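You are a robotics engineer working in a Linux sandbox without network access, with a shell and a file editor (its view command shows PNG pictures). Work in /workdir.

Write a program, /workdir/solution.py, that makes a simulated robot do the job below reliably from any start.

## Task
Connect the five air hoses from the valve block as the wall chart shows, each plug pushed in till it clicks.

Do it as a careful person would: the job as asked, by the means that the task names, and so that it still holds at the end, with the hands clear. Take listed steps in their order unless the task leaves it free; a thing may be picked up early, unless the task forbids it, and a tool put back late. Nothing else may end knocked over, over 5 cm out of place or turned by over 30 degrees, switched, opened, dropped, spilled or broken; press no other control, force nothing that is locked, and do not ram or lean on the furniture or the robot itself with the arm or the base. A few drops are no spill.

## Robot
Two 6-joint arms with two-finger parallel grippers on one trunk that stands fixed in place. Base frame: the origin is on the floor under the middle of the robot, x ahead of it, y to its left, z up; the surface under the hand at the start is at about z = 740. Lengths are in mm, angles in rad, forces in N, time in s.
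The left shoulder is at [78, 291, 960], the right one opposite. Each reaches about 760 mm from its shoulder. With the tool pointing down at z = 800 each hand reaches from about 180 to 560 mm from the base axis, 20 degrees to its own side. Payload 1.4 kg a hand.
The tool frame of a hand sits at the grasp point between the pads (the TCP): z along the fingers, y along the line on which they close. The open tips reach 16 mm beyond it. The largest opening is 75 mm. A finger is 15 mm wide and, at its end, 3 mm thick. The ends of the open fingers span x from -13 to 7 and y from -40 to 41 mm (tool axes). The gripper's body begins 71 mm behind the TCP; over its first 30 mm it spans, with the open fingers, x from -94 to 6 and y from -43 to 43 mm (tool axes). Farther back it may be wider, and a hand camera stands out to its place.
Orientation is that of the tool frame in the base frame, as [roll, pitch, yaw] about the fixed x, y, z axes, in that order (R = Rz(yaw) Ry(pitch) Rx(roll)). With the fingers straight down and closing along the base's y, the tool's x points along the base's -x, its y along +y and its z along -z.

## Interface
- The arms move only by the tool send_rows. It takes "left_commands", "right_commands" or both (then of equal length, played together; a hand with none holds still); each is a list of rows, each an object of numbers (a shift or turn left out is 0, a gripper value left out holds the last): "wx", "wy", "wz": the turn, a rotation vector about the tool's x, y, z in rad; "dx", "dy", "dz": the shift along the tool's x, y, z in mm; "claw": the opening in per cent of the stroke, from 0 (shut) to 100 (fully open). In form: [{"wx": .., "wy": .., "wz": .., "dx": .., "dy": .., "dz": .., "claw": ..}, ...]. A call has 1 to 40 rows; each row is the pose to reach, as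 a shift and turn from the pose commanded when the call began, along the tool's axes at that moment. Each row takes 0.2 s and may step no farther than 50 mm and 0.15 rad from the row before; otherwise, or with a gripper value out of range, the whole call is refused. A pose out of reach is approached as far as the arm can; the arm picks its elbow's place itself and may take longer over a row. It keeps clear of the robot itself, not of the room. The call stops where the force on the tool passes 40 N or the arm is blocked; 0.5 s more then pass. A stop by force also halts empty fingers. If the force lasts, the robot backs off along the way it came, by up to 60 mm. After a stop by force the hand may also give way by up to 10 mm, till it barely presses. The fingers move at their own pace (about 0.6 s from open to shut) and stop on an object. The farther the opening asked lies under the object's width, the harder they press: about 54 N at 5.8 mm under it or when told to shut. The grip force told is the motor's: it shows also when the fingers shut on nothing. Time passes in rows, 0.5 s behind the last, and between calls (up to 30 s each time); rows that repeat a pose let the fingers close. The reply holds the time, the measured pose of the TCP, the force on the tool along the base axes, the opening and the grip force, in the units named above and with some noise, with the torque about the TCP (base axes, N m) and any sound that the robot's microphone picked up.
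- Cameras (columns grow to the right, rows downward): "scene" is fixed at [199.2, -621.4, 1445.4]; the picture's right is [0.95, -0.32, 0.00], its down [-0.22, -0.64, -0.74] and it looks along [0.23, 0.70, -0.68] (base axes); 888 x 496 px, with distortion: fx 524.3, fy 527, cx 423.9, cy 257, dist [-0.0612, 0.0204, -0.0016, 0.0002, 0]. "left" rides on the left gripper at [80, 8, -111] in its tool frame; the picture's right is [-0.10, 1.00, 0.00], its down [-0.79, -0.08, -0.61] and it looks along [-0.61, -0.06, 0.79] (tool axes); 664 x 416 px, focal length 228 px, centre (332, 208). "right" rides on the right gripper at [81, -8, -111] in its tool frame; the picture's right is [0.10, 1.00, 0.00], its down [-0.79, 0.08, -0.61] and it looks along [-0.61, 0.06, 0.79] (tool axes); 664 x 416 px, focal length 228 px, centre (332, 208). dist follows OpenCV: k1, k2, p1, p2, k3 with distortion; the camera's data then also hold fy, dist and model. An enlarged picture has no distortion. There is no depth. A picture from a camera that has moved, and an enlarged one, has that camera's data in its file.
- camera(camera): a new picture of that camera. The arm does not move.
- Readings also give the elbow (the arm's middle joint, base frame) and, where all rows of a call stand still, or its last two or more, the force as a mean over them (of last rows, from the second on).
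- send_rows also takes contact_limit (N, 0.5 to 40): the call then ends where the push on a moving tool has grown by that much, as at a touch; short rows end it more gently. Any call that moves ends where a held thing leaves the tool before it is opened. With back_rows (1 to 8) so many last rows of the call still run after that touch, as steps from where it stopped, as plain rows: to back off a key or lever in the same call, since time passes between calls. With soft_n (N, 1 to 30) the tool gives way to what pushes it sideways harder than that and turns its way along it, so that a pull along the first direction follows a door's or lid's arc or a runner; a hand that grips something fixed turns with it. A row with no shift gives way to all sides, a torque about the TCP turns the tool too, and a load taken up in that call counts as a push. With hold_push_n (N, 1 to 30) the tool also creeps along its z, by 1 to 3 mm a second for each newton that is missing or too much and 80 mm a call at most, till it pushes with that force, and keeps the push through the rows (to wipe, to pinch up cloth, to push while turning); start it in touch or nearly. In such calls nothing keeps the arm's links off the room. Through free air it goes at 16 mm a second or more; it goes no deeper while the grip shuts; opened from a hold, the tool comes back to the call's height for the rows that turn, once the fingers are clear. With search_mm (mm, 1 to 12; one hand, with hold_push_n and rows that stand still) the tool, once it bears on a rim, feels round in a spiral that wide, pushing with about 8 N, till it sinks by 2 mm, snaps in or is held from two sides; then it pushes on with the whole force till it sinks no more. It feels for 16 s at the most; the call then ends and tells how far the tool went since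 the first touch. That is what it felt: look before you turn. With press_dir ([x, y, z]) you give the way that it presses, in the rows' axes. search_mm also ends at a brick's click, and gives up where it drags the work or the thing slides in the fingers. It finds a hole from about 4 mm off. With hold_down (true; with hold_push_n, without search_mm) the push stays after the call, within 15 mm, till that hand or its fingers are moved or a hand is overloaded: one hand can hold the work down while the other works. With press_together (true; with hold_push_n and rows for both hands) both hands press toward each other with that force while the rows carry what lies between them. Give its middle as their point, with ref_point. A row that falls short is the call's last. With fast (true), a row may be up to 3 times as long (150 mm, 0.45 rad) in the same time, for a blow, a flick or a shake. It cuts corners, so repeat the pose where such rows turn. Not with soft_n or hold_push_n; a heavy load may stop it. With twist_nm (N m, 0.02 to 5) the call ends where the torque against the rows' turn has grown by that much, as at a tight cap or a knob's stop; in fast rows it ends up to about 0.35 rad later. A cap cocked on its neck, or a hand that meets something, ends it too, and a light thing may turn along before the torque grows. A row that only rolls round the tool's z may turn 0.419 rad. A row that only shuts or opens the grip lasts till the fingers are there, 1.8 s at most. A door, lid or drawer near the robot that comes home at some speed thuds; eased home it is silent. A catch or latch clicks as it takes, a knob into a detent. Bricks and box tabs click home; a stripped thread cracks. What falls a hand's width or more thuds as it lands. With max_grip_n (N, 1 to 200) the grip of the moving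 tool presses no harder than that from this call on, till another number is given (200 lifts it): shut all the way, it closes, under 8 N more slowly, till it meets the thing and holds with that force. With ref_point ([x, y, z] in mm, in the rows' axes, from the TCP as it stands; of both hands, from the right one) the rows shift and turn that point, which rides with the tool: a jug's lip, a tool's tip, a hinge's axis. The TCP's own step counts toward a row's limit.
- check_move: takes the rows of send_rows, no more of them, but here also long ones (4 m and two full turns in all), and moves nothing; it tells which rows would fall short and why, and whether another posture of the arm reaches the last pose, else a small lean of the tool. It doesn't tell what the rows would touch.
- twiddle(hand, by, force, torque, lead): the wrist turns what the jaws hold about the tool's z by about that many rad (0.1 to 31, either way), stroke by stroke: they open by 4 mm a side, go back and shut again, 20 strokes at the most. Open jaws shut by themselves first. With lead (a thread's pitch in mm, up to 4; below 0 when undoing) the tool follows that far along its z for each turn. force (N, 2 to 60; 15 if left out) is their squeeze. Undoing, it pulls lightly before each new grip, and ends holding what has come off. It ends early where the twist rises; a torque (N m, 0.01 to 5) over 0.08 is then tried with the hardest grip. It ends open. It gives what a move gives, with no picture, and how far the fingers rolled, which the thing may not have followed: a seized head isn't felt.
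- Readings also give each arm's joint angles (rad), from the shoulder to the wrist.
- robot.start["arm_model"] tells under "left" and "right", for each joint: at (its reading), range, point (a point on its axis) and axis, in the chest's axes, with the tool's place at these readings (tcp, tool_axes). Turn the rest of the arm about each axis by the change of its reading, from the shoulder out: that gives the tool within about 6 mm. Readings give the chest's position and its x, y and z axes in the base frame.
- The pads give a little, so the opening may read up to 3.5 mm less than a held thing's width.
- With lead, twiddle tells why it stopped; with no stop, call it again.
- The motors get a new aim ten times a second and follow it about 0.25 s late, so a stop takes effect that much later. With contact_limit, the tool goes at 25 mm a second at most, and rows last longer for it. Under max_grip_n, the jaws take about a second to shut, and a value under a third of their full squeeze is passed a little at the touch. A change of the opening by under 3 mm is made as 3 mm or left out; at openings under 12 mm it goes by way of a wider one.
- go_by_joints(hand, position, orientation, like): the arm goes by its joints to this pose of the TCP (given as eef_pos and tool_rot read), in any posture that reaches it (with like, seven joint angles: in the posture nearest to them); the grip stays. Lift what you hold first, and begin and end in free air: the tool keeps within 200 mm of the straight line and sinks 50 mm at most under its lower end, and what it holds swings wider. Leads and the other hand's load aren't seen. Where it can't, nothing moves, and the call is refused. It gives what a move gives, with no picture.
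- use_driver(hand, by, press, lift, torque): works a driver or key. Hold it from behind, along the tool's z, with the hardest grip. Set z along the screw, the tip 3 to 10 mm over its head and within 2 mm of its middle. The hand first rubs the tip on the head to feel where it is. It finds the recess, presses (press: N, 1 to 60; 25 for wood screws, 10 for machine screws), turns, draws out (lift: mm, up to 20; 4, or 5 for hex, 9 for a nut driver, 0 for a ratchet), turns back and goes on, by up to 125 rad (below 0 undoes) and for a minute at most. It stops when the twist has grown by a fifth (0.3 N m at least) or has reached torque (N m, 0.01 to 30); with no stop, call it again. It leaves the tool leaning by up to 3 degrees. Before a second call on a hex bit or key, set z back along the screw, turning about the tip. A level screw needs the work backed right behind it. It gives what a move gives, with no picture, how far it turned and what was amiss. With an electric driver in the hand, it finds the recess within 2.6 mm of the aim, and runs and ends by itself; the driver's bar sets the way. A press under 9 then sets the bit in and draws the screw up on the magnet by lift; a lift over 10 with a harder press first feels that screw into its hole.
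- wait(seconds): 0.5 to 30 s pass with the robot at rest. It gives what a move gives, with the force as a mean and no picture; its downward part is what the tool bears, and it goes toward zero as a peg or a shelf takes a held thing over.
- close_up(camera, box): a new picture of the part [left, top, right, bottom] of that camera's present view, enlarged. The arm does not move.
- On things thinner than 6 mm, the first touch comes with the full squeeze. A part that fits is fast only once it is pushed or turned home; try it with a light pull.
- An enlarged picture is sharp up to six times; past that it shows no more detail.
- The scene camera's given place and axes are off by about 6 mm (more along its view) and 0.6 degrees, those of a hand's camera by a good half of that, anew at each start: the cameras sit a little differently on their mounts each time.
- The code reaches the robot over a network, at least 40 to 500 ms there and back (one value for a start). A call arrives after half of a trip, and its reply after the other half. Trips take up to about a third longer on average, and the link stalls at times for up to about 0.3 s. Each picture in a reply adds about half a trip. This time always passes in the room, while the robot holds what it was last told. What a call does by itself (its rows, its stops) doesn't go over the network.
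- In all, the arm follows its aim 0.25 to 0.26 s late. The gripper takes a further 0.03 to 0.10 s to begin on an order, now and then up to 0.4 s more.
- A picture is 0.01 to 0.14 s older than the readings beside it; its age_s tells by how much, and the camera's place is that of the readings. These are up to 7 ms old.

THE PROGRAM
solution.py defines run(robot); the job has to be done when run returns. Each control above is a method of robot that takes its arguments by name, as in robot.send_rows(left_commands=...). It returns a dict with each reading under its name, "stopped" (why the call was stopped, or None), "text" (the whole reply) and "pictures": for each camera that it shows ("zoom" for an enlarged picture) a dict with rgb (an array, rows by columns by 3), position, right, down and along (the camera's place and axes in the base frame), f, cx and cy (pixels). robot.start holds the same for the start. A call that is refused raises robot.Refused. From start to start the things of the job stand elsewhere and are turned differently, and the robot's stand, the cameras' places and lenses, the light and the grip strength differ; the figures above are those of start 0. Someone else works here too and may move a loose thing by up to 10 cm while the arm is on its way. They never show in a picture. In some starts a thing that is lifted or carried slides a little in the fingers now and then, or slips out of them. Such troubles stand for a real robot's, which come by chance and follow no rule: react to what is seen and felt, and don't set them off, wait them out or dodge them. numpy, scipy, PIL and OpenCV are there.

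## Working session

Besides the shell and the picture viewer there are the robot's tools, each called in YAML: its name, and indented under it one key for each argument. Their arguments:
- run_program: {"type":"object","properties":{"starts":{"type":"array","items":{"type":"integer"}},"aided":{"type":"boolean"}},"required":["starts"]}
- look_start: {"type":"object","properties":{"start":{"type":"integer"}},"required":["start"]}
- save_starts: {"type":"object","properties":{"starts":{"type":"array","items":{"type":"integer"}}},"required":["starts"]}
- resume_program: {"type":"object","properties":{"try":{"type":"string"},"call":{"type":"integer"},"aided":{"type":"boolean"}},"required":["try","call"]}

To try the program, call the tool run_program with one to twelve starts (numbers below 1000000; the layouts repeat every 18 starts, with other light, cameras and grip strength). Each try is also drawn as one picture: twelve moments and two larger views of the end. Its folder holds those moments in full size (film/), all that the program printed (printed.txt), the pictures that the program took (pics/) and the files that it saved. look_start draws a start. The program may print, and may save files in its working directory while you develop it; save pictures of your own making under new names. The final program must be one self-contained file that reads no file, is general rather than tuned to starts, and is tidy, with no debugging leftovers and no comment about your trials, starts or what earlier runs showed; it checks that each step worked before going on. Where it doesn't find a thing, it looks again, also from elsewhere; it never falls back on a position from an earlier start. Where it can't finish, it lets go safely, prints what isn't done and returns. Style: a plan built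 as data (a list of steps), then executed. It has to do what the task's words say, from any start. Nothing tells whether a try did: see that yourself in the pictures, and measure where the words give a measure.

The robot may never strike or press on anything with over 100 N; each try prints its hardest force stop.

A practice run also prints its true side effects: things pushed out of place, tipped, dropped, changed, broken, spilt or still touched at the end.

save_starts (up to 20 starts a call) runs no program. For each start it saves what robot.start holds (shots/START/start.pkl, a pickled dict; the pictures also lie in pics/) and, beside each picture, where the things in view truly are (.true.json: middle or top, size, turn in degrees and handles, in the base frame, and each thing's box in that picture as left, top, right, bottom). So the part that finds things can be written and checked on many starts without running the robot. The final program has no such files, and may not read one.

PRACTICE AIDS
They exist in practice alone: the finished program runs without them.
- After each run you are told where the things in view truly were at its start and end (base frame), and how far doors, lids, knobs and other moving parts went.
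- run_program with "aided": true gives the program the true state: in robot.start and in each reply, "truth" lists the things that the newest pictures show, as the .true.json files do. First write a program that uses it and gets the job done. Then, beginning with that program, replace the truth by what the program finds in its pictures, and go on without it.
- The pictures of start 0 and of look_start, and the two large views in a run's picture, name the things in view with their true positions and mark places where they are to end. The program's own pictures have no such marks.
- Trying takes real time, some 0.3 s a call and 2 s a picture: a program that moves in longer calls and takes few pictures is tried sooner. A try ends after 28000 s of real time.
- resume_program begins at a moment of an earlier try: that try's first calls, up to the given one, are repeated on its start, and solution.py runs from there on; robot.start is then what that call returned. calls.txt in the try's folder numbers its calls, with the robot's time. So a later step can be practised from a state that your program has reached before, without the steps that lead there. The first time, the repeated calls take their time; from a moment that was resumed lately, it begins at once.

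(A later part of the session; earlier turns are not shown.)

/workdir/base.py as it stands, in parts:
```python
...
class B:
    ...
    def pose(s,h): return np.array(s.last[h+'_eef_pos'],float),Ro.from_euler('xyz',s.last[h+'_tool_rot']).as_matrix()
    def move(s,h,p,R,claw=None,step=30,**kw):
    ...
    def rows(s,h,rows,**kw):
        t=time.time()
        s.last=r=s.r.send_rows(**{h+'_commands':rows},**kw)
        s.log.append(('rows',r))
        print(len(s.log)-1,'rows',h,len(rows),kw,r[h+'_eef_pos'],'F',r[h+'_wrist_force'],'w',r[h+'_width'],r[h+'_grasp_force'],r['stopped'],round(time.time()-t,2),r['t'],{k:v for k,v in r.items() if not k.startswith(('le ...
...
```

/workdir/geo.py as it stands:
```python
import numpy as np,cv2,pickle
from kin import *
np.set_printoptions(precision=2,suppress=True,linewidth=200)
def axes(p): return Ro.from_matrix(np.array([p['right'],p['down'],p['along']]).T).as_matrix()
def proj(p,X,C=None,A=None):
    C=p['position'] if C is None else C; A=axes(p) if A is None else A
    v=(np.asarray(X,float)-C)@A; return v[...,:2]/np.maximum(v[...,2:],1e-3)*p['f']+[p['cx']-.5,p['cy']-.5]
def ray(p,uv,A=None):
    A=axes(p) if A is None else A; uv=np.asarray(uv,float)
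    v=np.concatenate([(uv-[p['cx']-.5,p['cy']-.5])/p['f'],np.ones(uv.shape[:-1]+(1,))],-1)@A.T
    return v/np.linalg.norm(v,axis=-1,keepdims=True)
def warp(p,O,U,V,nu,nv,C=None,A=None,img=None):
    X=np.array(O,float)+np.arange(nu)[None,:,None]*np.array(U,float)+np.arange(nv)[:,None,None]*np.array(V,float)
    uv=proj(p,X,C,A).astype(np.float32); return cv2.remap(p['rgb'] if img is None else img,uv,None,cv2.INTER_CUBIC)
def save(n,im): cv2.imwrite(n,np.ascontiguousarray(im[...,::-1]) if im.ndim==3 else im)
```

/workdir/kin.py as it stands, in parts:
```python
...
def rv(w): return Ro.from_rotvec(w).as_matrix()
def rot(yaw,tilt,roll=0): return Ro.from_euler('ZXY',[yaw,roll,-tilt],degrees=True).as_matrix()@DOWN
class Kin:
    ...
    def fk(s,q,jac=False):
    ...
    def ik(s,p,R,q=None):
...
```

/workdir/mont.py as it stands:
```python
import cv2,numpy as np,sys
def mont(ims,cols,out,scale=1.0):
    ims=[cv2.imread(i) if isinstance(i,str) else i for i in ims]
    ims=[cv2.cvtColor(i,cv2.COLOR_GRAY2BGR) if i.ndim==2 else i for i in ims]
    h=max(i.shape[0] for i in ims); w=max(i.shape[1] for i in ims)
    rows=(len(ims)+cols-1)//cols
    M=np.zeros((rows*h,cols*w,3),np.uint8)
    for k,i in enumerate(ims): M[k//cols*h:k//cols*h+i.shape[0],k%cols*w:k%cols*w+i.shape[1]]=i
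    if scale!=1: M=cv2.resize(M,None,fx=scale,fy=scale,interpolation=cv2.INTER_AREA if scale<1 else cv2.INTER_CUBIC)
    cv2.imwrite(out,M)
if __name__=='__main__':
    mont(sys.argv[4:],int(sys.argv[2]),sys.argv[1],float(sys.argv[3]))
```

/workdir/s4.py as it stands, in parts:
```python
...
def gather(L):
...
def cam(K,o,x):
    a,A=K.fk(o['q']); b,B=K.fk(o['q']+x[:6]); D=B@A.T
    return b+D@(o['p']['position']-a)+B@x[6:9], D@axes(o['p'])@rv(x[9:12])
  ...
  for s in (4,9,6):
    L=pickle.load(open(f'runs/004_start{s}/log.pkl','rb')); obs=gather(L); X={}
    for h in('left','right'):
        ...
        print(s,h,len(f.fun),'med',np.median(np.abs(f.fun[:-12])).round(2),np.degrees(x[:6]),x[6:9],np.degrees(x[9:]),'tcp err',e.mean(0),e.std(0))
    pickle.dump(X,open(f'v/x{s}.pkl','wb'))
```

```bash
cd /workdir; cat > s5.py <<'E'
from s4 import *
import scipy.sparse as sp, scipy.sparse.linalg as spl
def skew(v):
    S=np.zeros(v.shape[:-1]+(3,3)); S[...,0,1]=-v[...,2];S[...,0,2]=v[...,1];S[...,1,2]=-v[...,0]; return S-np.swapaxes(S,-1,-2)
for s in (4,9,6):
    L=pickle.load(open(f'runs/004_start{s}/log.pkl','rb')); obs=gather(L); X=pickle.load(open(f'v/x{s}.pkl','rb'))
    sift=cv2.SIFT_create(contrastThreshold=.02); mask=np.full((416,664),255,np.uint8); cv2.fillPoly(mask,[np.array([[332,165],[410,250],[415,305],[490,310],[490,416],[175,416],[175,310],[250,305],[255,250]])],0)
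    Ks={h:Kin(L[0][1],h) for h in X}
    for o in obs:
        o['C'],o['A']=cam(Ks[o['h']],o,X[o['h']]); kp,o['d']=sift.detectAndCompute(cv2.cvtColor(o['p']['rgb'],cv2.COLOR_RGB2GRAY),mask)
        o['uv']=np.array([k.pt for k in kp])-.25; o['r']=ray(o['p'],o['uv'],o['A'])
    ci=[];pi=[];uv=[];P=[]
    for i,a in enumerate(obs):
        for j,b in enumerate(obs[:i]):
            m=cv2.BFMatcher().knnMatch(a['d'],b['d'],2); m=[x for x,y in m if x.distance<.7*y.distance]
            for x in m:
                r1,r2=a['r'][x.queryIdx],b['r'][x.trainIdx]
                if r1@r2>.997: continue
                t=np.linalg.lstsq(np.c_[r1,-r2],b['C']-a['C'],rcond=None)[0]; X1=a['C']+t[0]*r1; X2=b['C']+t[1]*r2
                if t.min()>70 and t.max()<1200 and np.linalg.norm(X1-X2)<.04*t.mean() and X1[2]>715 and X1[0]<720 and (X1[0]>440 or X1[2]<780):
                    ci+=[i,j];pi+=[len(P)]*2;uv+=[a['uv'][x.queryIdx],b['uv'][x.trainIdx]];P.append((X1+X2)/2)
    nf=len(P)
    for i,a in enumerate(obs):
        for Xp,u in a['o']: ci.append(i);pi.append(len(P));uv.append(u);P.append(Xp)
    ci,pi,uv,P=map(np.array,(ci,pi,uv,P)); C=np.array([o['C'] for o in obs]);A=np.array([o['A'] for o in obs]); n=len(ci);nc=len(obs)
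    for it in range(40):
        v=np.einsum('ni,nij->nj',P[pi]-C[ci],A[ci]); e=v[:,:2]/v[:,2:]*227.5+[331.5,207.5]-uv
        sc=max(.4,4*.85**it); w=1/(1+(e**2).sum(1)/sc**2)**.5
        D=np.zeros((n,2,3));D[:,0,0]=D[:,1,1]=1;D[:,:,2]=-v[:,:2]/v[:,2:];D*=(227.5/v[:,2]*w)[:,None,None]
        Jp=D@np.swapaxes(A[ci],1,2); J=np.concatenate([-Jp,D@skew(v)/200,Jp*(pi<nf)[:,None,None]],2)
        cols=np.concatenate([ci[:,None]*6+np.arange(6),nc*6+pi[:,None]*3+np.arange(3)],1)
        J=sp.csr_matrix((J.ravel(),(np.repeat(np.arange(2*n),9),np.repeat(cols,2,0).ravel())),shape=(2*n,nc*6+3*len(P)))
        H=(J.T@J+1e-4*sp.eye(J.shape[1])).tocsr(); g=-J.T@(e*w[:,None]).ravel(); k=nc*6
        Vb=H[k:,k:].tobsr((3,3)); Vi=sp.bsr_matrix((np.linalg.inv(Vb.data),Vb.indices,Vb.indptr)); W=H[:k,k:]
        S=(H[:k,:k]-W@Vi@W.T).toarray(); dc=np.linalg.solve(S,g[:k]-W@(Vi@g[k:])); dp=Vi@(g[k:]-W.T@dc)
        dc=dc.reshape(-1,6); C=C+dc[:,:3];A=A@rv(dc[:,3:]/200);P=P+dp.reshape(-1,3)
    sd=np.sqrt(np.diag(np.linalg.inv(S))).reshape(-1,6)*.4
    print(s,n,np.median(np.abs(e[pi<nf])),np.median(np.abs(e[pi>=nf])),np.median(sd,0))
    for o,c,a,d in zip(obs,C,A,sd): o.update(C=c,A=a,sd=d); del o['d']
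    pickle.dump((obs,P),open(f'v/ba{s}.pkl','wb'))
E
time python3 s5.py
cat > s6.py <<'E'
from s4 import *
for s in (4,9,6):
    obs,P=pickle.load(open(f'v/ba{s}.pkl','rb')); st=pickle.load(open(f'shots/{s}/start.pkl','rb'))
    for h in('left','right'):
        K=Kin(st,h); O=[o for o in obs if o['h']==h and o['sd'][:3].max()<1]
        def res(x):
            r=[]
            for o in O:
                C,A=cam(K,o,x); r.append(np.r_[C-o['C'],200*Ro.from_matrix(A@o['A'].T).as_rotvec()])
            return np.r_[np.concatenate(r),x[:6]/.05,x[6:9]/4,x[9:]/.02]
        f=least_squares(res,np.zeros(12),loss='soft_l1'); x=f.x
        print(s,h,len(O),'rms',np.std(f.fun[:-12].reshape(-1,6),0),np.degrees(x[:6]),x[6:9],np.degrees(x[9:]))
        if s==4 and h=='right':
            for o,e in zip(O,f.fun.reshape(-1,6)):
                D=o['A']@axes(o['p']).T
                print(o['q'],o['C']+D@(o['pos']-o['p']['position'])-o['pos'],np.degrees(Ro.from_matrix(D).as_rotvec()),e)
E
python3 s6.py
```

```text
4 41087 0.06163946505515128 0.7630851189757806 [0.27 0.25 0.29 0.26 0.14 0.14]
9 55314 0.056820578663206334 0.6258571066185752 [0.23 0.22 0.29 0.22 0.13 0.12]
6 52192 0.05893672372906167 0.3381380785431958 [0.32 0.22 0.34 0.3  0.14 0.14]
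4 left 30 rms [1.06 2.09 1.25 1.44 0.49 0.52] [-1.18  0.79 -0.29  0.81 -0.97  0.36] [-3.52 -2.16  6.03] [-0.1  -0.37  0.07]
4 right 30 rms [2.16 3.35 2.   1.31 0.74 0.72] [ 0.37  2.49 -2.26  2.44  3.31 -1.51] [-1.46  0.06 -0.89] [0.25 0.45 0.01]
[0.83 0.34 1.89 0.43 1.73 0.4 ] [ 6.64 -9.73 -9.66] [-4.9  -0.35  0.78] [-1.79  4.51  2.54  1.12 -0.14 -0.47]
[ 0.24  0.24  2.01  0.38  1.5  -0.39] [ 0.82 -3.84 -7.93] [-3.88  1.92  0.59] [ 0.92 -2.19  2.34 -1.13  0.39 -0.34]
[-0.07 -0.03  2.31  0.5   1.64  0.31] [-1.38  0.64 -6.54] [-2.49  3.05  1.36] [ 1.56 -7.22  4.55 -2.28  0.51 -1.01]
[0.76 0.47 1.62 0.76 1.52 0.78] [  5.53  -8.99 -10.19] [-4.75 -0.43  1.16] [-0.58  1.93  0.87  2.11  0.35  0.56]
[0.61 0.52 1.82 0.8  1.86 0.85] [ 4.67 -5.47 -2.3 ] [-4.11  0.77  2.28] [-0.71 -1.4  -0.73 -0.15  0.65 -0.54]
[0.81 0.5  1.86 0.4  1.62 0.76] [  6.97 -10.09 -10.43] [-4.8  -0.45  0.85] [-2.2   3.11  0.86  1.71 -0.05  0.62]
[0.32 0.46 1.69 0.74 2.14 0.7 ] [-0.02 -1.59 -1.84] [-3.69  2.43  1.33] [ 1.47 -4.1  -0.93 -1.58  0.23 -0.63]
[0.73 0.59 1.72 0.76 1.82 0.75] [ 6.55 -9.08 -3.58] [-4.47  0.24  1.78] [-2.6   1.61 -1.09  0.58  0.41  0.52]
[ 0.42  0.51  1.86  0.68  1.79 -0.01] [ 3.28 -5.23 -0.99] [-4.    1.61  1.81] [-0.71 -1.09 -1.03 -0.74  0.74  0.06]
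[0.67 0.66 1.42 1.23 1.88 1.29] [ 5.72 -6.16 -2.13] [-3.86  0.46  2.31] [-2.13 -1.65 -1.35 -0.14  1.2   1.13]
[0.72 0.66 1.51 1.13 1.91 1.33] [ 6.23 -6.85 -3.18] [-4.06  0.43  2.34] [-2.47 -0.91 -0.23  0.28  0.58  0.94]
[ 0.39  0.47  1.93  0.34  1.56 -0.63] [ 1.99 -4.34 -5.48] [-4.44  1.6   1.14] [-1.47 -1.56 -1.09 -0.44 -0.38 -1.1 ]
[0.38 0.35 2.24 0.06 1.8  0.84] [ 1.77 -4.8  -9.52] [-4.06  1.89  0.75] [ 0.16 -2.31  1.43 -0.67 -0.99 -0.35]
[ 0.26  0.71  1.5   1.04  1.32 -0.9 ] [ 6.52 -5.13  0.16] [-4.22  2.39  2.02] [-6.96 -3.14 -6.56  2.02 -1.88  2.15]
[0.04 0.53 1.69 0.87 1.78 0.36] [-0.55  1.56 -1.36] [-2.54  2.95  2.19] [ 0.31 -7.81 -2.11 -1.84  0.57 -0.67]
[0.47 0.25 1.97 0.63 1.63 0.31] [ 2.42 -6.13 -6.8 ] [-4.3   1.06  1.23] [ 1.16 -0.78  2.58  0.05  0.4   0.18]
[ 0.47  0.61  1.28  1.02  1.38 -0.62] [ 2.05 -5.73 -5.95] [-4.45  0.62  1.58] [-0.29 -0.83 -1.83  0.16  1.01 -0.29]
[0.75 0.72 1.34 1.01 1.99 1.5 ] [ 4.79 -7.74 -5.52] [-4.58  0.28  1.74] [-2.36 -0.21 -0.85  0.61 -0.3   0.79]
[ 1.04  0.58  1.81  0.16  1.85 -0.05] [ 10.66 -11.45 -10.57] [-5.34 -1.12  0.31] [-7.02  6.32  1.57  2.12 -0.12 -0.65]
[ 0.96  0.97  0.77  1.23  1.76 -0.2 ] [ 6.31 -9.51 -6.81] [-5.3  -0.75  1.72] [-4.02  1.81 -1.08  2.22  0.12 -0.59]
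[ 0.38  0.31  1.77  0.89  1.35 -0.24] [ 2.72 -5.92 -5.3 ] [-4.23  1.26  1.52] [ 0.28 -1.24  0.09  0.56 -0.    0.65]
[0.8  0.5  1.65 0.7  1.75 0.65] [ 5.8  -9.56 -7.52] [-4.74 -0.    1.26] [-1.62  2.98  0.38  1.   -0.57  0.13]
[0.29 0.26 2.12 0.65 1.93 0.94] [ 1.45 -2.4  -3.23] [-3.48  2.12  1.89] [ 0.79 -4.86  1.48 -1.3   0.32 -0.39]
[0.69 0.43 1.84 0.78 1.98 0.72] [ 5.29 -6.87 -1.83] [-4.42  0.58  1.66] [-0.8   0.7   0.37 -0.22  0.62  0.36]
[0.88 1.   0.66 1.26 2.1  1.31] [  2.58  -9.93 -10.13] [-5.41  0.28  1.38] [-1.35  1.33  1.04  2.61 -1.99  0.14]
[0.61 0.31 1.95 0.61 1.7  0.72] [ 3.4  -7.31 -7.17] [-4.49  0.66  1.47] [ 0.61  0.48  1.7   0.57 -0.33 -0.28]
[0.58 0.45 1.72 0.75 1.37 0.29] [ 3.13 -6.77 -8.38] [-4.47  0.21  1.58] [ 0.74 -0.05  0.14  1.35  0.59 -0.17]
[0.14 0.18 2.26 0.2  1.82 0.89] [-0.67  1.14 -9.01] [-3.28  2.6   0.95] [ 2.07 -7.83  2.62 -1.69 -0.12 -1.27]
[0.64 0.49 1.73 0.89 1.87 0.69] [ 4.75 -6.17 -2.13] [-4.24  0.55  1.93] [-0.32 -0.53 -0.09 -0.12  1.17  0.24]
[0.41 0.48 1.74 0.92 1.89 1.22] [ 1.73 -1.96 -2.41] [-3.57  1.48  2.28] [ 0.66 -5.46 -1.45 -1.05  0.67 -0.29]
9 left 30 rms [1.51 1.63 1.29 1.49 0.54 0.5 ] [ 1.08 -1.35  3.05 -4.39  2.01 -1.09] [ 4.08  0.02 -1.64] [0.1  0.35 0.38]
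9 right 30 rms [1.04 1.09 1.04 1.35 0.53 0.67] [ 0.37 -0.13  1.18 -1.63  1.15 -0.51] [ 0.95  0.67 -2.73] [ 0.17  0.2  -0.17]
6 left 30 rms [2.11 3.59 2.19 2.07 0.51 0.48] [-0.74  2.   -2.88  3.85  1.29 -0.56] [ 1.83 -3.45  4.84] [ 0.07 -0.48  0.47]
6 right 30 rms [1.35 1.27 1.57 2.24 0.59 0.89] [ 0.26  0.11  1.14 -1.96  1.05 -0.9 ] [ 4.39 -0.   -6.14] [ 0.25  0.03 -0.09]
real	1m33.911s
user	2m21.126s
sys	0m4.101s
```

```bash
cd /workdir; cat > s7.py <<'E'
from s4 import *
def sk(v): return np.array([[0,-v[2],v[1]],[v[2],0,-v[0]],[-v[1],v[0],0]])
def feats(K,o,prev):
    p,R,J,P,A=K.fk(o['q'],True); C=o['p']['position']
    Jc=np.vstack([np.cross(A,C-P).T,200*A.T]); F={}
    T=lambda R,p: np.block([[R,-sk(C-p)@R*.01],[np.zeros((3,3)),2*R]])
    F['off']=Jc*.04; F['mount']=T(R,C)*np.array([3,3,3,1,1,1]); F['gain']=Jc*(o['q']-[.5,.5,1.7,.7,1.6,.4])*.03
    F['base']=T(np.eye(3),P[0])*3
    tau=J.T@np.r_[o['F'][:3]/1000,o['F'][3:]]
    F['tau']=Jc*tau*.01
    F['dir']=Jc*np.sign(o['q']-prev)*.005
    cg=p+R@[-40,0,-110]; g=np.cross(A,cg-P)[:,2]/300; F['grav']=Jc*g*.02; F['gsign']=Jc*np.tanh(g*50)*.01
    F['quad']=Jc*(o['q']-[.5,.5,1.7,.7,1.6,.4])**2*.03
    F['cub']=Jc*(o['q']-[.5,.5,1.7,.7,1.6,.4])**3*.03
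    F['field']=np.hstack([T(np.eye(3),p)*v for v in (p-[400,0,850])/50])
    G=[];Rr=np.eye(3)
    for i in range(5): Rr=Rr@rv(K.ax[i]*(o['q'][i]-K.at[i])); G.append(T(Rr,P[i+1]))
    F['geom']=np.hstack(G)
    y=np.r_[o['C']-C,200*Ro.from_matrix(o['A']@axes(o['p']).T).as_rotvec()]
    return F,y
D=[]
for s in (4,9,6):
    obs,P=pickle.load(open(f'v/ba{s}.pkl','rb')); st=pickle.load(open(f'shots/{s}/start.pkl','rb'))
    for h in('left','right'):
        K=Kin(st,h); O=[o for o in obs if o['h']==h]; D.append([feats(K,o,p['q']) for o,p in zip(O[1:],O)])
def test(names,show=False):
    out=[]
    for d in D:
        M=np.array([np.hstack([F[n] for n in names]) for F,y in d]); Y=np.array([y for F,y in d]); E=[]
        for i in range(len(d)):
            m=np.delete(M,i,0).reshape(-1,M.shape[2]);y=np.delete(Y,i,0).ravel(); x=np.linalg.solve(m.T@m+.16*np.eye(m.shape[1]),m.T@y); E.append(M[i]@x-Y[i])
        E=np.array(E); out.append((np.sqrt((E[:,:3]**2).mean()),np.sqrt((E[:,3:]**2).mean())))
        if show: print(x.reshape(-1,6).round(1).tolist())
    print(names,np.array(out).T.round(2).tolist())
b=['off','mount']
test(b)
for n in ['gain','base','tau','dir','grav','gsign','field','geom']: test(b+[n])
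for n in ['gain','tau','dir','grav','gsign','field','geom']: test(b+['base',n])
test(b+['base','gain','quad']);test(b+['base','gain','quad','cub']);test(b+['base','gain','quad','grav','gsign'],True)
E
python3 s7.py
```

```text
['off', 'mount'] [[1.65, 2.86, 1.61, 1.14, 2.94, 1.52], [0.96, 1.06, 1.05, 1.0, 1.3, 1.52]]
['off', 'mount', 'gain'] [[1.35, 1.81, 1.31, 0.97, 2.07, 1.39], [1.01, 1.53, 1.06, 0.92, 1.77, 1.44]]
['off', 'mount', 'base'] [[0.73, 1.03, 0.66, 0.7, 0.6, 0.6], [0.44, 0.79, 0.43, 0.52, 0.43, 0.54]]
['off', 'mount', 'tau'] [[1.65, 2.88, 1.65, 1.18, 2.8, 1.54], [1.0, 1.04, 1.05, 1.02, 1.33, 1.52]]
['off', 'mount', 'dir'] [[1.36, 2.29, 1.56, 0.95, 2.3, 1.4], [0.98, 1.24, 1.02, 0.94, 1.59, 1.42]]
['off', 'mount', 'grav'] [[1.53, 2.73, 1.41, 0.97, 2.72, 1.32], [0.96, 1.17, 0.96, 0.87, 1.35, 1.41]]
['off', 'mount', 'gsign'] [[1.6, 2.85, 1.61, 1.09, 2.85, 1.45], [0.98, 1.11, 1.09, 0.96, 1.35, 1.51]]
['off', 'mount', 'field'] [[0.69, 1.84, 0.99, 0.76, 1.65, 1.1], [0.55, 0.94, 0.65, 0.64, 0.69, 0.86]]
['off', 'mount', 'geom'] [[1.39, 2.24, 1.25, 0.89, 2.11, 1.13], [0.79, 1.19, 0.82, 0.88, 1.15, 1.28]]
['off', 'mount', 'base', 'gain'] [[0.47, 0.93, 0.46, 0.53, 0.48, 0.53], [0.34, 0.71, 0.29, 0.39, 0.37, 0.41]]
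['off', 'mount', 'base', 'tau'] [[0.69, 1.01, 0.62, 0.76, 0.57, 0.58], [0.45, 0.79, 0.43, 0.55, 0.45, 0.55]]
['off', 'mount', 'base', 'dir'] [[0.51, 0.97, 0.45, 0.58, 0.47, 0.51], [0.39, 0.73, 0.36, 0.49, 0.41, 0.47]]
['off', 'mount', 'base', 'grav'] [[0.67, 0.94, 0.58, 0.6, 0.57, 0.58], [0.4, 0.74, 0.32, 0.39, 0.35, 0.42]]
['off', 'mount', 'base', 'gsign'] [[0.72, 0.99, 0.65, 0.7, 0.58, 0.59], [0.38, 0.8, 0.39, 0.42, 0.37, 0.45]]
['off', 'mount', 'base', 'field'] [[0.49, 1.06, 0.51, 0.63, 0.48, 0.59], [0.39, 0.8, 0.36, 0.47, 0.41, 0.49]]
['off', 'mount', 'base', 'geom'] [[0.51, 0.93, 0.49, 0.59, 0.52, 0.54], [0.4, 0.79, 0.43, 0.54, 0.45, 0.56]]
['off', 'mount', 'base', 'gain', 'quad'] [[0.48, 0.85, 0.5, 0.56, 0.51, 0.54], [0.37, 0.7, 0.32, 0.36, 0.42, 0.39]]
['off', 'mount', 'base', 'gain', 'quad', 'cub'] [[0.51, 0.86, 0.52, 0.59, 0.5, 0.55], [0.38, 0.71, 0.31, 0.37, 0.36, 0.41]]
[[-0.2, 0.8, 0.1, 0.3, -0.7, 0.4], [-1.5, -0.6, 0.7, 0.1, 0.0, 0.0], [2.6, 0.7, -2.3, 0.1, -1.0, 0.1], [-0.3, 0.2, -0.2, -0.3, -0.4, -0.1], [-0.1, 0.1, -0.1, 0.2, -0.0, -0.0], [0.0, 0.7, -0.8, 0.5, -0.0, 0.0], [0.0, -0.2, -0.0, -0.3, -0.0, 0.2]]
[[0.2, 0.6, -0.5, 1.5, 1.2, -0.5], [-0.0, -0.2, -0.4, -0.5, 0.3, -0.1], [4.4, 1.4, -2.9, -0.1, -0.7, 0.2], [-0.2, 0.3, -0.2, -0.3, -0.8, -0.0], [-0.1, -0.3, 0.4, -0.2, 0.7, 0.0], [0.0, 0.6, -1.0, 0.5, 0.1, 0.0], [0.0, -0.2, 0.1, 0.0, 0.0, 0.4]]
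[[0.1, 0.3, 0.2, -1.2, 0.7, -0.8], [0.8, 0.1, -0.1, -0.7, 0.1, 0.1], [-2.7, -0.9, -2.0, -0.1, -0.8, -0.0], [-0.2, 0.1, -0.2, -0.1, -0.2, -0.0], [-0.0, 0.2, -0.1, 0.2, -0.1, 0.0], [0.0, 0.2, -0.4, -0.6, -0.1, -0.0], [0.0, -0.1, -0.0, -0.2, -0.2, -0.0]]
[[0.1, -0.0, 0.4, -0.2, 0.3, -0.3], [0.1, 0.3, -1.1, -0.0, 0.4, -0.2], [0.5, 0.2, -2.7, 0.0, -0.8, 0.1], [-0.1, -0.1, -0.3, -0.4, -0.3, -0.0], [0.0, -0.1, 0.1, -0.2, 0.1, 0.0], [0.0, -0.2, 0.1, -0.4, 0.0, 0.0], [0.0, 0.0, -0.1, -0.1, -0.1, 0.2]]
[[-0.1, 0.8, -0.0, 1.4, 0.2, -0.2], [0.5, -0.8, -0.8, -0.1, 0.1, 0.4], [5.1, -1.4, -3.3, -0.0, -1.3, 0.1], [-0.2, 0.1, -0.2, -0.0, -0.2, -0.0], [0.0, 0.3, -0.1, 0.2, 0.2, -0.0], [0.0, 0.5, -0.4, -1.0, 0.0, -0.0], [0.0, -0.2, 0.0, -0.3, -0.2, -0.1]]
[[0.1, 0.4, 0.2, -0.3, -0.0, -0.3], [1.2, 0.0, -2.3, 0.2, 0.8, -0.2], [0.8, -0.3, -3.2, 0.0, -1.4, 0.1], [-0.1, -0.1, -0.2, -0.2, -0.4, -0.0], [0.0, -0.2, 0.1, -0.1, 0.3, 0.1], [0.0, -0.1, -0.0, -0.1, 0.0, -0.0], [0.0, -0.1, -0.1, -0.1, -0.1, -0.0]]
['off', 'mount', 'base', 'gain', 'quad', 'grav', 'gsign'] [[0.46, 0.87, 0.46, 0.57, 0.45, 0.56], [0.34, 0.75, 0.29, 0.36, 0.36, 0.39]]
```

```bash
cd /workdir; cat > s8.py <<'E'
from s4 import *
out=[]
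mask=np.full((416,664),255,np.uint8); cv2.fillPoly(mask,[np.array([[332,165],[410,250],[415,305],[490,310],[490,416],[175,416],[175,310],[250,305],[255,250]])],0)
def plane(Q):
    f=least_squares(lambda x:Q[:,0]-x[0]-x[1]*Q[:,1]-x[2]*(Q[:,2]-Q[:,2].mean()),[np.median(Q[:,0]),0,0],loss='cauchy',f_scale=.5); return f.x
def mosaic(obs,O,U,V,nu,nv):
    X=np.array(O,float)+np.arange(nu)[None,:,None]*np.array(U,float)+np.arange(nv)[:,None,None]*np.array(V,float); N=np.cross(U,V);N/=np.linalg.norm(N)
    S=0;W=1e-30
    for o in obs:
        if o['h']!='right' and 0: continue
        v=X-o['C']; d=np.linalg.norm(v,axis=-1); w=(np.abs(v@N)/d*150/d)**6*(warp(o['p'],O,U,V,nu,nv,o['C'],o['A'],mask)>250)
        S=S+w[...,None]*warp(o['p'],O,U,V,nu,nv,o['C'],o['A']);W=W+w
    return (S/W[...,None]).astype(np.uint8)
for s in (4,9,6):
    obs,P=pickle.load(open(f'v/ba{s}.pkl','rb'))
    Q=P[(P[:,2]>775)&(P[:,2]<815)&(np.abs(P[:,1])<300)&(P[:,0]>450)]; f=plane(Q)
    Q=P[(P[:,2]>900)&(np.abs(P[:,1])<200)]; g=plane(Q); print(s,f[0],np.degrees(f[1:]),'wall',g[0],np.degrees(g[1:]))
    if s!=6: out.append(mosaic(obs,[f[0]+400*f[1],400,860],np.array([-f[1],-1,0])*.4,[0,0,-.4],2000,320))
    if s==9: out.append(cv2.resize(mosaic(obs,[g[0]+400*g[1],400,1120],np.array([-g[1],-1,0])*.8,[0,0,-.8],1000,330),None,fx=2,fy=2))
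save('v/a.png',np.vstack(out))
E
python3 s8.py
```

```text
4 495.2329238470781 [-0.14 -0.81] wall 645.4562006284332 [-0.21 -0.29]
9 545.2648993007457 [-0.13 -0.56] wall 695.1507057268847 [-0.22 -0.36]
6 496.3836298443832 [-0.21 -0.51] wall 645.534518148685 [-0.18 -0.68]
```

View /workdir/v/a.png

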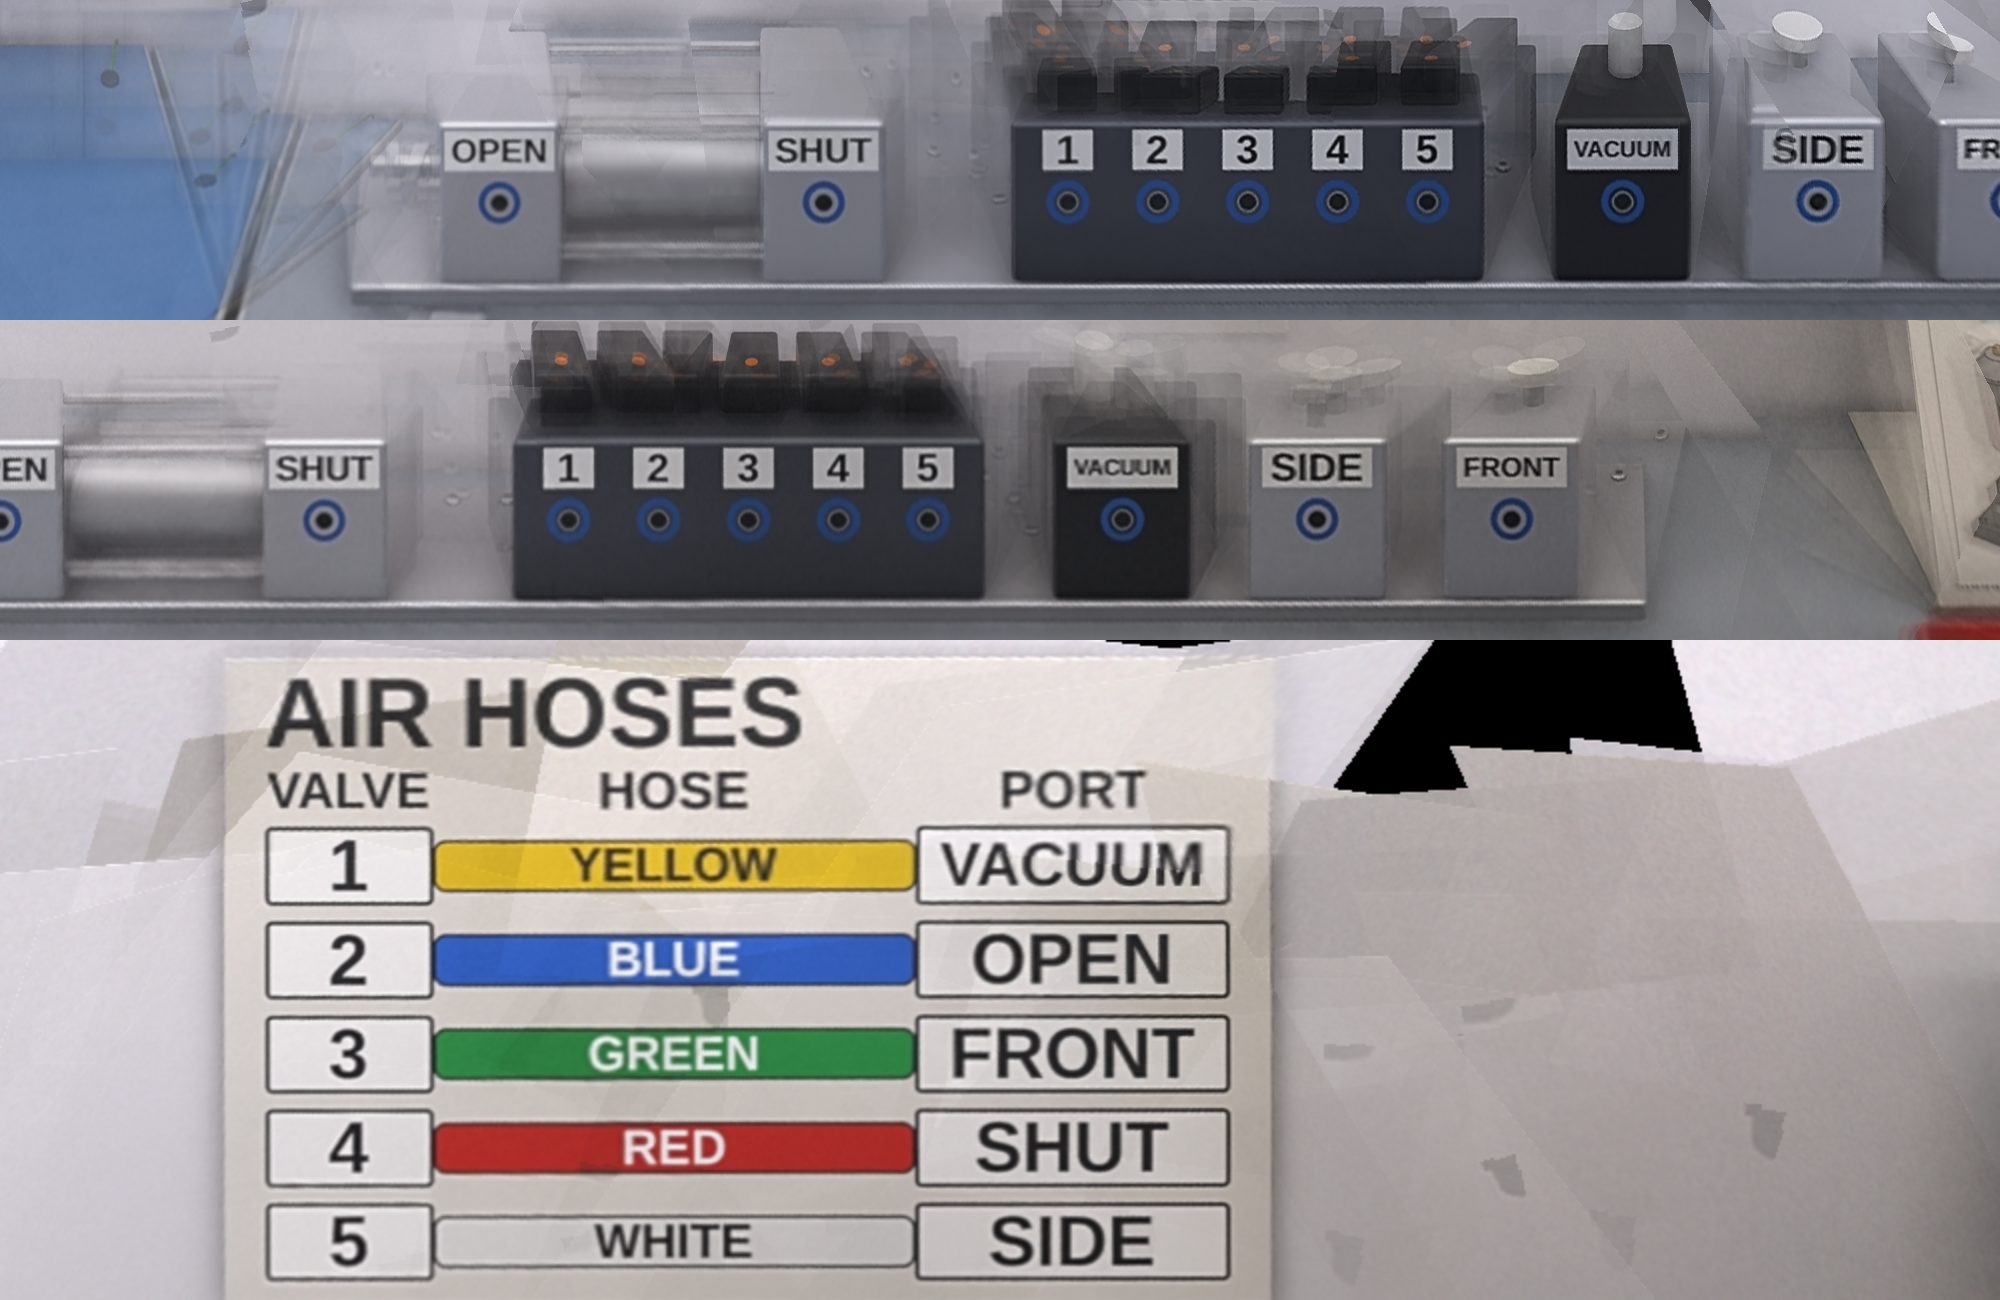

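```bash
cd /workdir; cat > model.py <<'E'
from geo import *
from scipy.optimize import least_squares
Q0=np.array([.5,.5,1.7,.7,1.6,.4])
SD=np.r_[[.04]*6,[.012]*6,10,10,10,.02,.03,.01,3,3,3,.006,.006,.006]
class Model:
    def __init__(s,st,h,x=None):
        s.K=Kin(st,h); s.x=np.zeros(24) if x is None else x; p=st['pictures'][h]; R=Ro.from_euler('xyz',st[h+'_tool_rot']).as_matrix()
        s.c=R.T@(p['position']-st[h+'_eef_pos']); s.a=R.T@axes(p)
    def true(s,p,R,q,x=None):
        x=s.x if x is None else x
        a,A=s.K.fk(q); b,B=s.K.fk(q+x[:6]+x[6:12]*(q-Q0)); G=rv(x[15:18]); D=G@B@A.T
        return s.K.pt[0]+x[12:15]+G@(b-s.K.pt[0])+D@(p-a),D@R
    def cam(s,p,R,q,x=None):
        x=s.x if x is None else x; p,R=s.true(p,R,q,x); return p+R@(s.c+x[18:21]),R@s.a@rv(x[21:])
    def read_for(s,p,R):
        a,A=np.array(p,float),R;q=None
        for i in range(4):
            q=s.K.ik(a,A,q)[0]; b,B=s.true(a,A,q); a=a+p-b; A=R@B.T@A
        return a,A
def fit(s,h):
    obs,P=pickle.load(open(f'/workdir/v/ba{s}.pkl','rb')); st=pickle.load(open(f'/workdir/shots/{s}/start.pkl','rb')); M=Model(st,h)
    def res(x):
        r=[]
        for o in obs:
            if o['h']==h: C,A=M.cam(o['pos'],o['R'],o['q'],x*SD); r.append(np.r_[C-o['C'],200*Ro.from_matrix(A@o['A'].T).as_rotvec()]*2)
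        return np.r_[np.concatenate(r),x]
    M.x=least_squares(res,np.zeros(24)).x*SD; print(s,h,M.x[18:21]); return M.x
if __name__=='__main__': pickle.dump({(s,h):fit(s,h) for s in (4,6,9) for h in('left','right')},open('v/models.pkl','wb'))
E
python3 model.py
cat >> base.py <<'E'
from model import *
import builtins
_f=open('log.txt','w')
def print(*a): builtins.print(*a,file=_f,flush=True)
class T(B):
    def __init__(s,robot,n):
        super().__init__(robot); X=pickle.load(open('/workdir/v/models.pkl','rb')); st=pickle.load(open(f'/workdir/shots/{n}/start.pkl','rb')); s.st=st
        s.M={h:Model(st,h,X[n,h]) for h in('left','right')}
    def q(s,h): return np.array(s.last[h+'_joint angles'])[[0,1,3,4,5,6]]
    def true(s,h): return s.M[h].true(*s.pose(h),s.q(h))
    def go(s,h,p,R,n=1,**kw):
        for i in range(n): s.move(h,*s.M[h].read_for(p,R),**kw)
        print('   true',s.true(h)[0])
    def scene(s,X,w=148):
        u=proj(s.st['pictures']['scene'],X); u=np.clip(u,[w/2,w*.28],[888-w/2,496-w*.28]); s.cam('scene',[int(u[0]-w/2),int(u[1]-w*.28),int(u[0]+w/2),int(u[1]+w*.28)])
    def zoom(s,h,z=3,u=(332,200)): return s.cam(h,[int(u[0]-332/z),int(u[1]-208/z),int(u[0]+332/z),int(u[1]+208/z)])
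E
cat > solution.py <<'E'
import sys; sys.path.insert(0,'/workdir')
from base import *
def run(robot):
    b=T(robot,4); h='left'
    b.move('right',[200,-560,1000],rot(-40,0))
    X=np.array([380,0,900.])
    b.go(h,X,rot(-8,0,-29),claw=0); b.scene(X+[30,0,20]); b.zoom(h,6)
    b.go(h,X,rot(0,0),claw=100); b.zoom(h,4)
    yaw=79;tilt=25; d=np.array([np.cos(np.radians(yaw)),np.sin(np.radians(yaw)),0]); c=np.array([400,208,747.]); R=rot(yaw,tilt)
    b.go(h,c+[60,0,40],rot(-10,-10),claw=40); b.cam(h); C,A=b.M[h].cam(*b.pose(h),b.q(h)); b.zoom(h,5,proj(b.st['pictures'][h],c,C,A))
    g=np.array([-3,0,8.]); P=c-8*d-R@g
    b.go(h,P+[0,0,35],R,2); b.cam(h); b.zoom(h,3)
    b.go(h,P+[0,0,-8],R,contact_limit=6); b.zoom(h,4); b.scene(c)
    b.rows(h,[dict(claw=0)]); b.zoom(h,5)
    b.go(h,P+[0,0,80],R); b.zoom(h,5); b.scene(c+[0,0,80])
    S=np.array([495,70,780.]); R=rot(0,tilt); P=S-[30.5,0,0]-R@g
    b.go(h,P+[-40,0,60],R); b.cam('scene')
    b.go(h,P+[-12,0,0],R,3); b.cam(h); b.zoom(h,5); b.scene(S)
    b.save()
E
```

```text
4 left [-4.02 -1.75  3.01]
4 right [ 0.13 -1.64 -1.83]
6 left [ 0.99 -3.44 -1.71]
6 right [ 3.07  1.32 -6.83]
9 left [2.32 0.68 0.38]
9 right [ 1.25  0.03 -2.88]
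```

run_program:
  starts: [4]
  aided: true

```text
start 4: the program ran to its end; ended at 25 s after 29 calls; force stops 0; side effects: air red hose a is still touched; picture: runs/005_start4/film.png
truly, at the start (base frame, mm): yellow air hose middle [330.0, -21.0, 743.0]; yellow hose plug middle [300.0, 203.0, 747.0], turned -173.0 degrees; yellow hose plug middle [356.0, -245.0, 747.0], turned 7.0 degrees; blue air hose middle [404.0, -75.0, 745.0]; blue hose plug middle [343.0, 142.0, 747.0], turned -166.0 degrees; blue hose plug middle [458.0, -294.0, 747.0], turned 15.0 degrees; green air hose middle [243.0, -144.0, 743.0]; green hose plug middle [242.0, 81.0, 747.0], turned 180.0 degrees; green hose plug middle [240.0, -369.0, 747.0], turned 0.0 degrees; red air hose middle [348.0, -11.0, 744.0]; red hose plug middle [400.0, 208.0, 747.0], turned 169.0 degrees; red hose plug middle [293.0, -230.0, 747.0], turned -11.0 degrees; white air hose middle [437.0, -8.0, 743.0]; white hose plug middle [460.0, 216.0, 747.0], turned 173.0 degrees; white hose plug middle [404.0, -232.0, 747.0], turned -7.0 degrees
truly, at the end (base frame, mm): yellow air hose middle [330.0, -21.0, 743.0]; yellow hose plug middle [356.0, -245.0, 747.0], turned 8.0 degrees; blue air hose middle [398.0, -77.0, 747.0]; blue hose plug middle [341.0, 141.0, 747.0], turned -173.0 degrees; blue hose plug middle [455.0, -294.0, 747.0], turned 13.0 degrees; green air hose middle [243.0, -144.0, 743.0]; green hose plug middle [240.0, -369.0, 747.0], turned 0.0 degrees; red air hose middle [358.0, -21.0, 753.0]; red hose plug middle [459.0, 68.0, 779.0], turned 88.0 degrees; red hose plug middle [292.0, -219.0, 747.0], turned -11.0 degrees; white air hose middle [437.0, -8.0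, 743.0]; white hose plug middle [460.0, 216.0, 747.0], turned 173.0 degrees; white hose plug middle [404.0, -232.0, 747.0], turned -7.0 degrees; scrap tray middle [405.0, -600.0, 751.0], turned -90.0 degrees; lens barrel middle [375.0, -790.0, 827.0], turned -90.0 degrees; scribing head middle [375.0, -790.0, 766.0], turned -90.0 degrees
```

```bash
cd /workdir; R=$(ls -d runs/*|tail -1); cat $R/log.txt; python3 mont.py v/a.png 4 0.55 $(ls $R/pics/*.png | grep -v /000_)
```

```text
1 rows right 12 {} [199.9, -559.4, 999.3] F [-2.1, 3.9, -3.3] w 74.9 0.0 None 2.54 3.0 {}
   err [-0.1  0.6 -0.7] [ 0.  -0.  -0.2]
2 rows left 6 {} [375.7, -4.2, 907.2] F [-6.1, 2.5, 0.2] w 0.0 38.1 None 1.54 4.8 {}
   err [-1.9  2.7  0.6] [0.5 0.  0.1]
   true [378.11   2.61 900.66]
3 cam scene
4 cam left
5 rows left 5 {} [379.0, -7.8, 907.6] F [-7.7, 6.1, -2.6] w 74.9 0.1 None 1.42 6.5 {}
   err [ 2.2 -1.2 -0.1] [-0.8 -0.1 -0.4]
   true [382.19  -1.23 899.93]
6 cam left
7 rows left 9 {} [452.3, 199.1, 801.6] F [0.1, -2.6, 4.2] w 30.0 0.0 None 1.7 9.0 {}
   err [-6.7 -6.3 11.2] [-0.2  0.4 -0.1]
   true [453.32 201.77 798.14]
8 cam left
9 cam left
10 rows left 14 {} [402.1, 195.1, 780.6] F [3.6, -0.8, 0.2] w 30.0 0.1 None 2.58 12.6 {}
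   err [  5.4   5.4 -13.3] [0.2 0.1 0.4]
11 rows left 1 {} [396.7, 189.6, 793.9] F [4.6, -2.1, -2.1] w 30.0 0.0 None 1.65 13.3 {}
   err [ 0.  -0.1 -0. ] [-0.  -0.3  0. ]
   true [397.32 194.1  787.93]
12 cam left
13 cam left
14 rows left 2 {'contact_limit': 6} [398.1, 188.5, 758.4] F [1.1, -0.1, 0.0] w 30.0 0.0 stopped in row 2 (left hand): the force on the tool changed by as much as was asked; the commanded pose now lies on the row's line, as far along as the tool got 2.42 16.2 {'stopped in row 2 (left hand)': "the force on the tool changed by as much as was asked; the commanded pose now lies on the row's line, as far along as the tool got"}
   err [ 1.6 -0.7  7.9] [ 0.1 -0.4  0.2]
   true [398.84 193.41 752.76]
15 cam left
16 cam scene
17 rows left 1 {} [396.4, 189.7, 758.7] F [-0.6, 0.6, 0.1] w 12.2 57.1 None 1.64 17.3 {}
18 cam left
19 rows left 3 {} [395.9, 190.2, 836.9] F [0.0, 0.4, -1.5] w 12.2 56.3 None 2.88 18.6 {}
   err [-0.9  0.  -2.5] [ 0.4  0.3 -0. ]
   true [396.43 194.21 830.56]
20 cam left
21 cam scene
22 rows left 12 {} [417.4, 65.4, 860.5] F [-4.3, 3.7, -0.1] w 12.2 57.1 None 8.42 21.8 {}
   err [0.1 2.8 5.8] [-0.4 -0.6  0.5]
   true [418.41  72.63 851.72]
23 cam scene
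24 rows left 3 {} [443.8, 61.4, 794.3] F [-3.9, 1.9, 0.1] w 12.2 57.7 None 3.32 23.1 {}
   err [-1.4 -0.4  0.3] [ 0.1  0.  -0.4]
25 rows left 1 {} [444.5, 60.8, 793.8] F [-1.7, 1.2, 0.8] w 12.2 57.0 None 2.08 23.9 {}
   err [-0.7 -1.  -0.2] [ 0.1  0.  -0.4]
26 rows left 1 {} [445.2, 61.3, 793.9] F [-1.6, 2.0, 0.7] w 12.2 56.6 None 1.29 24.6 {}
   err [ 0.  -0.5 -0.1] [ 0.  -0.1 -0.1]
   true [446.45  69.54 785.82]
27 cam left
28 cam left
29 cam scene
```

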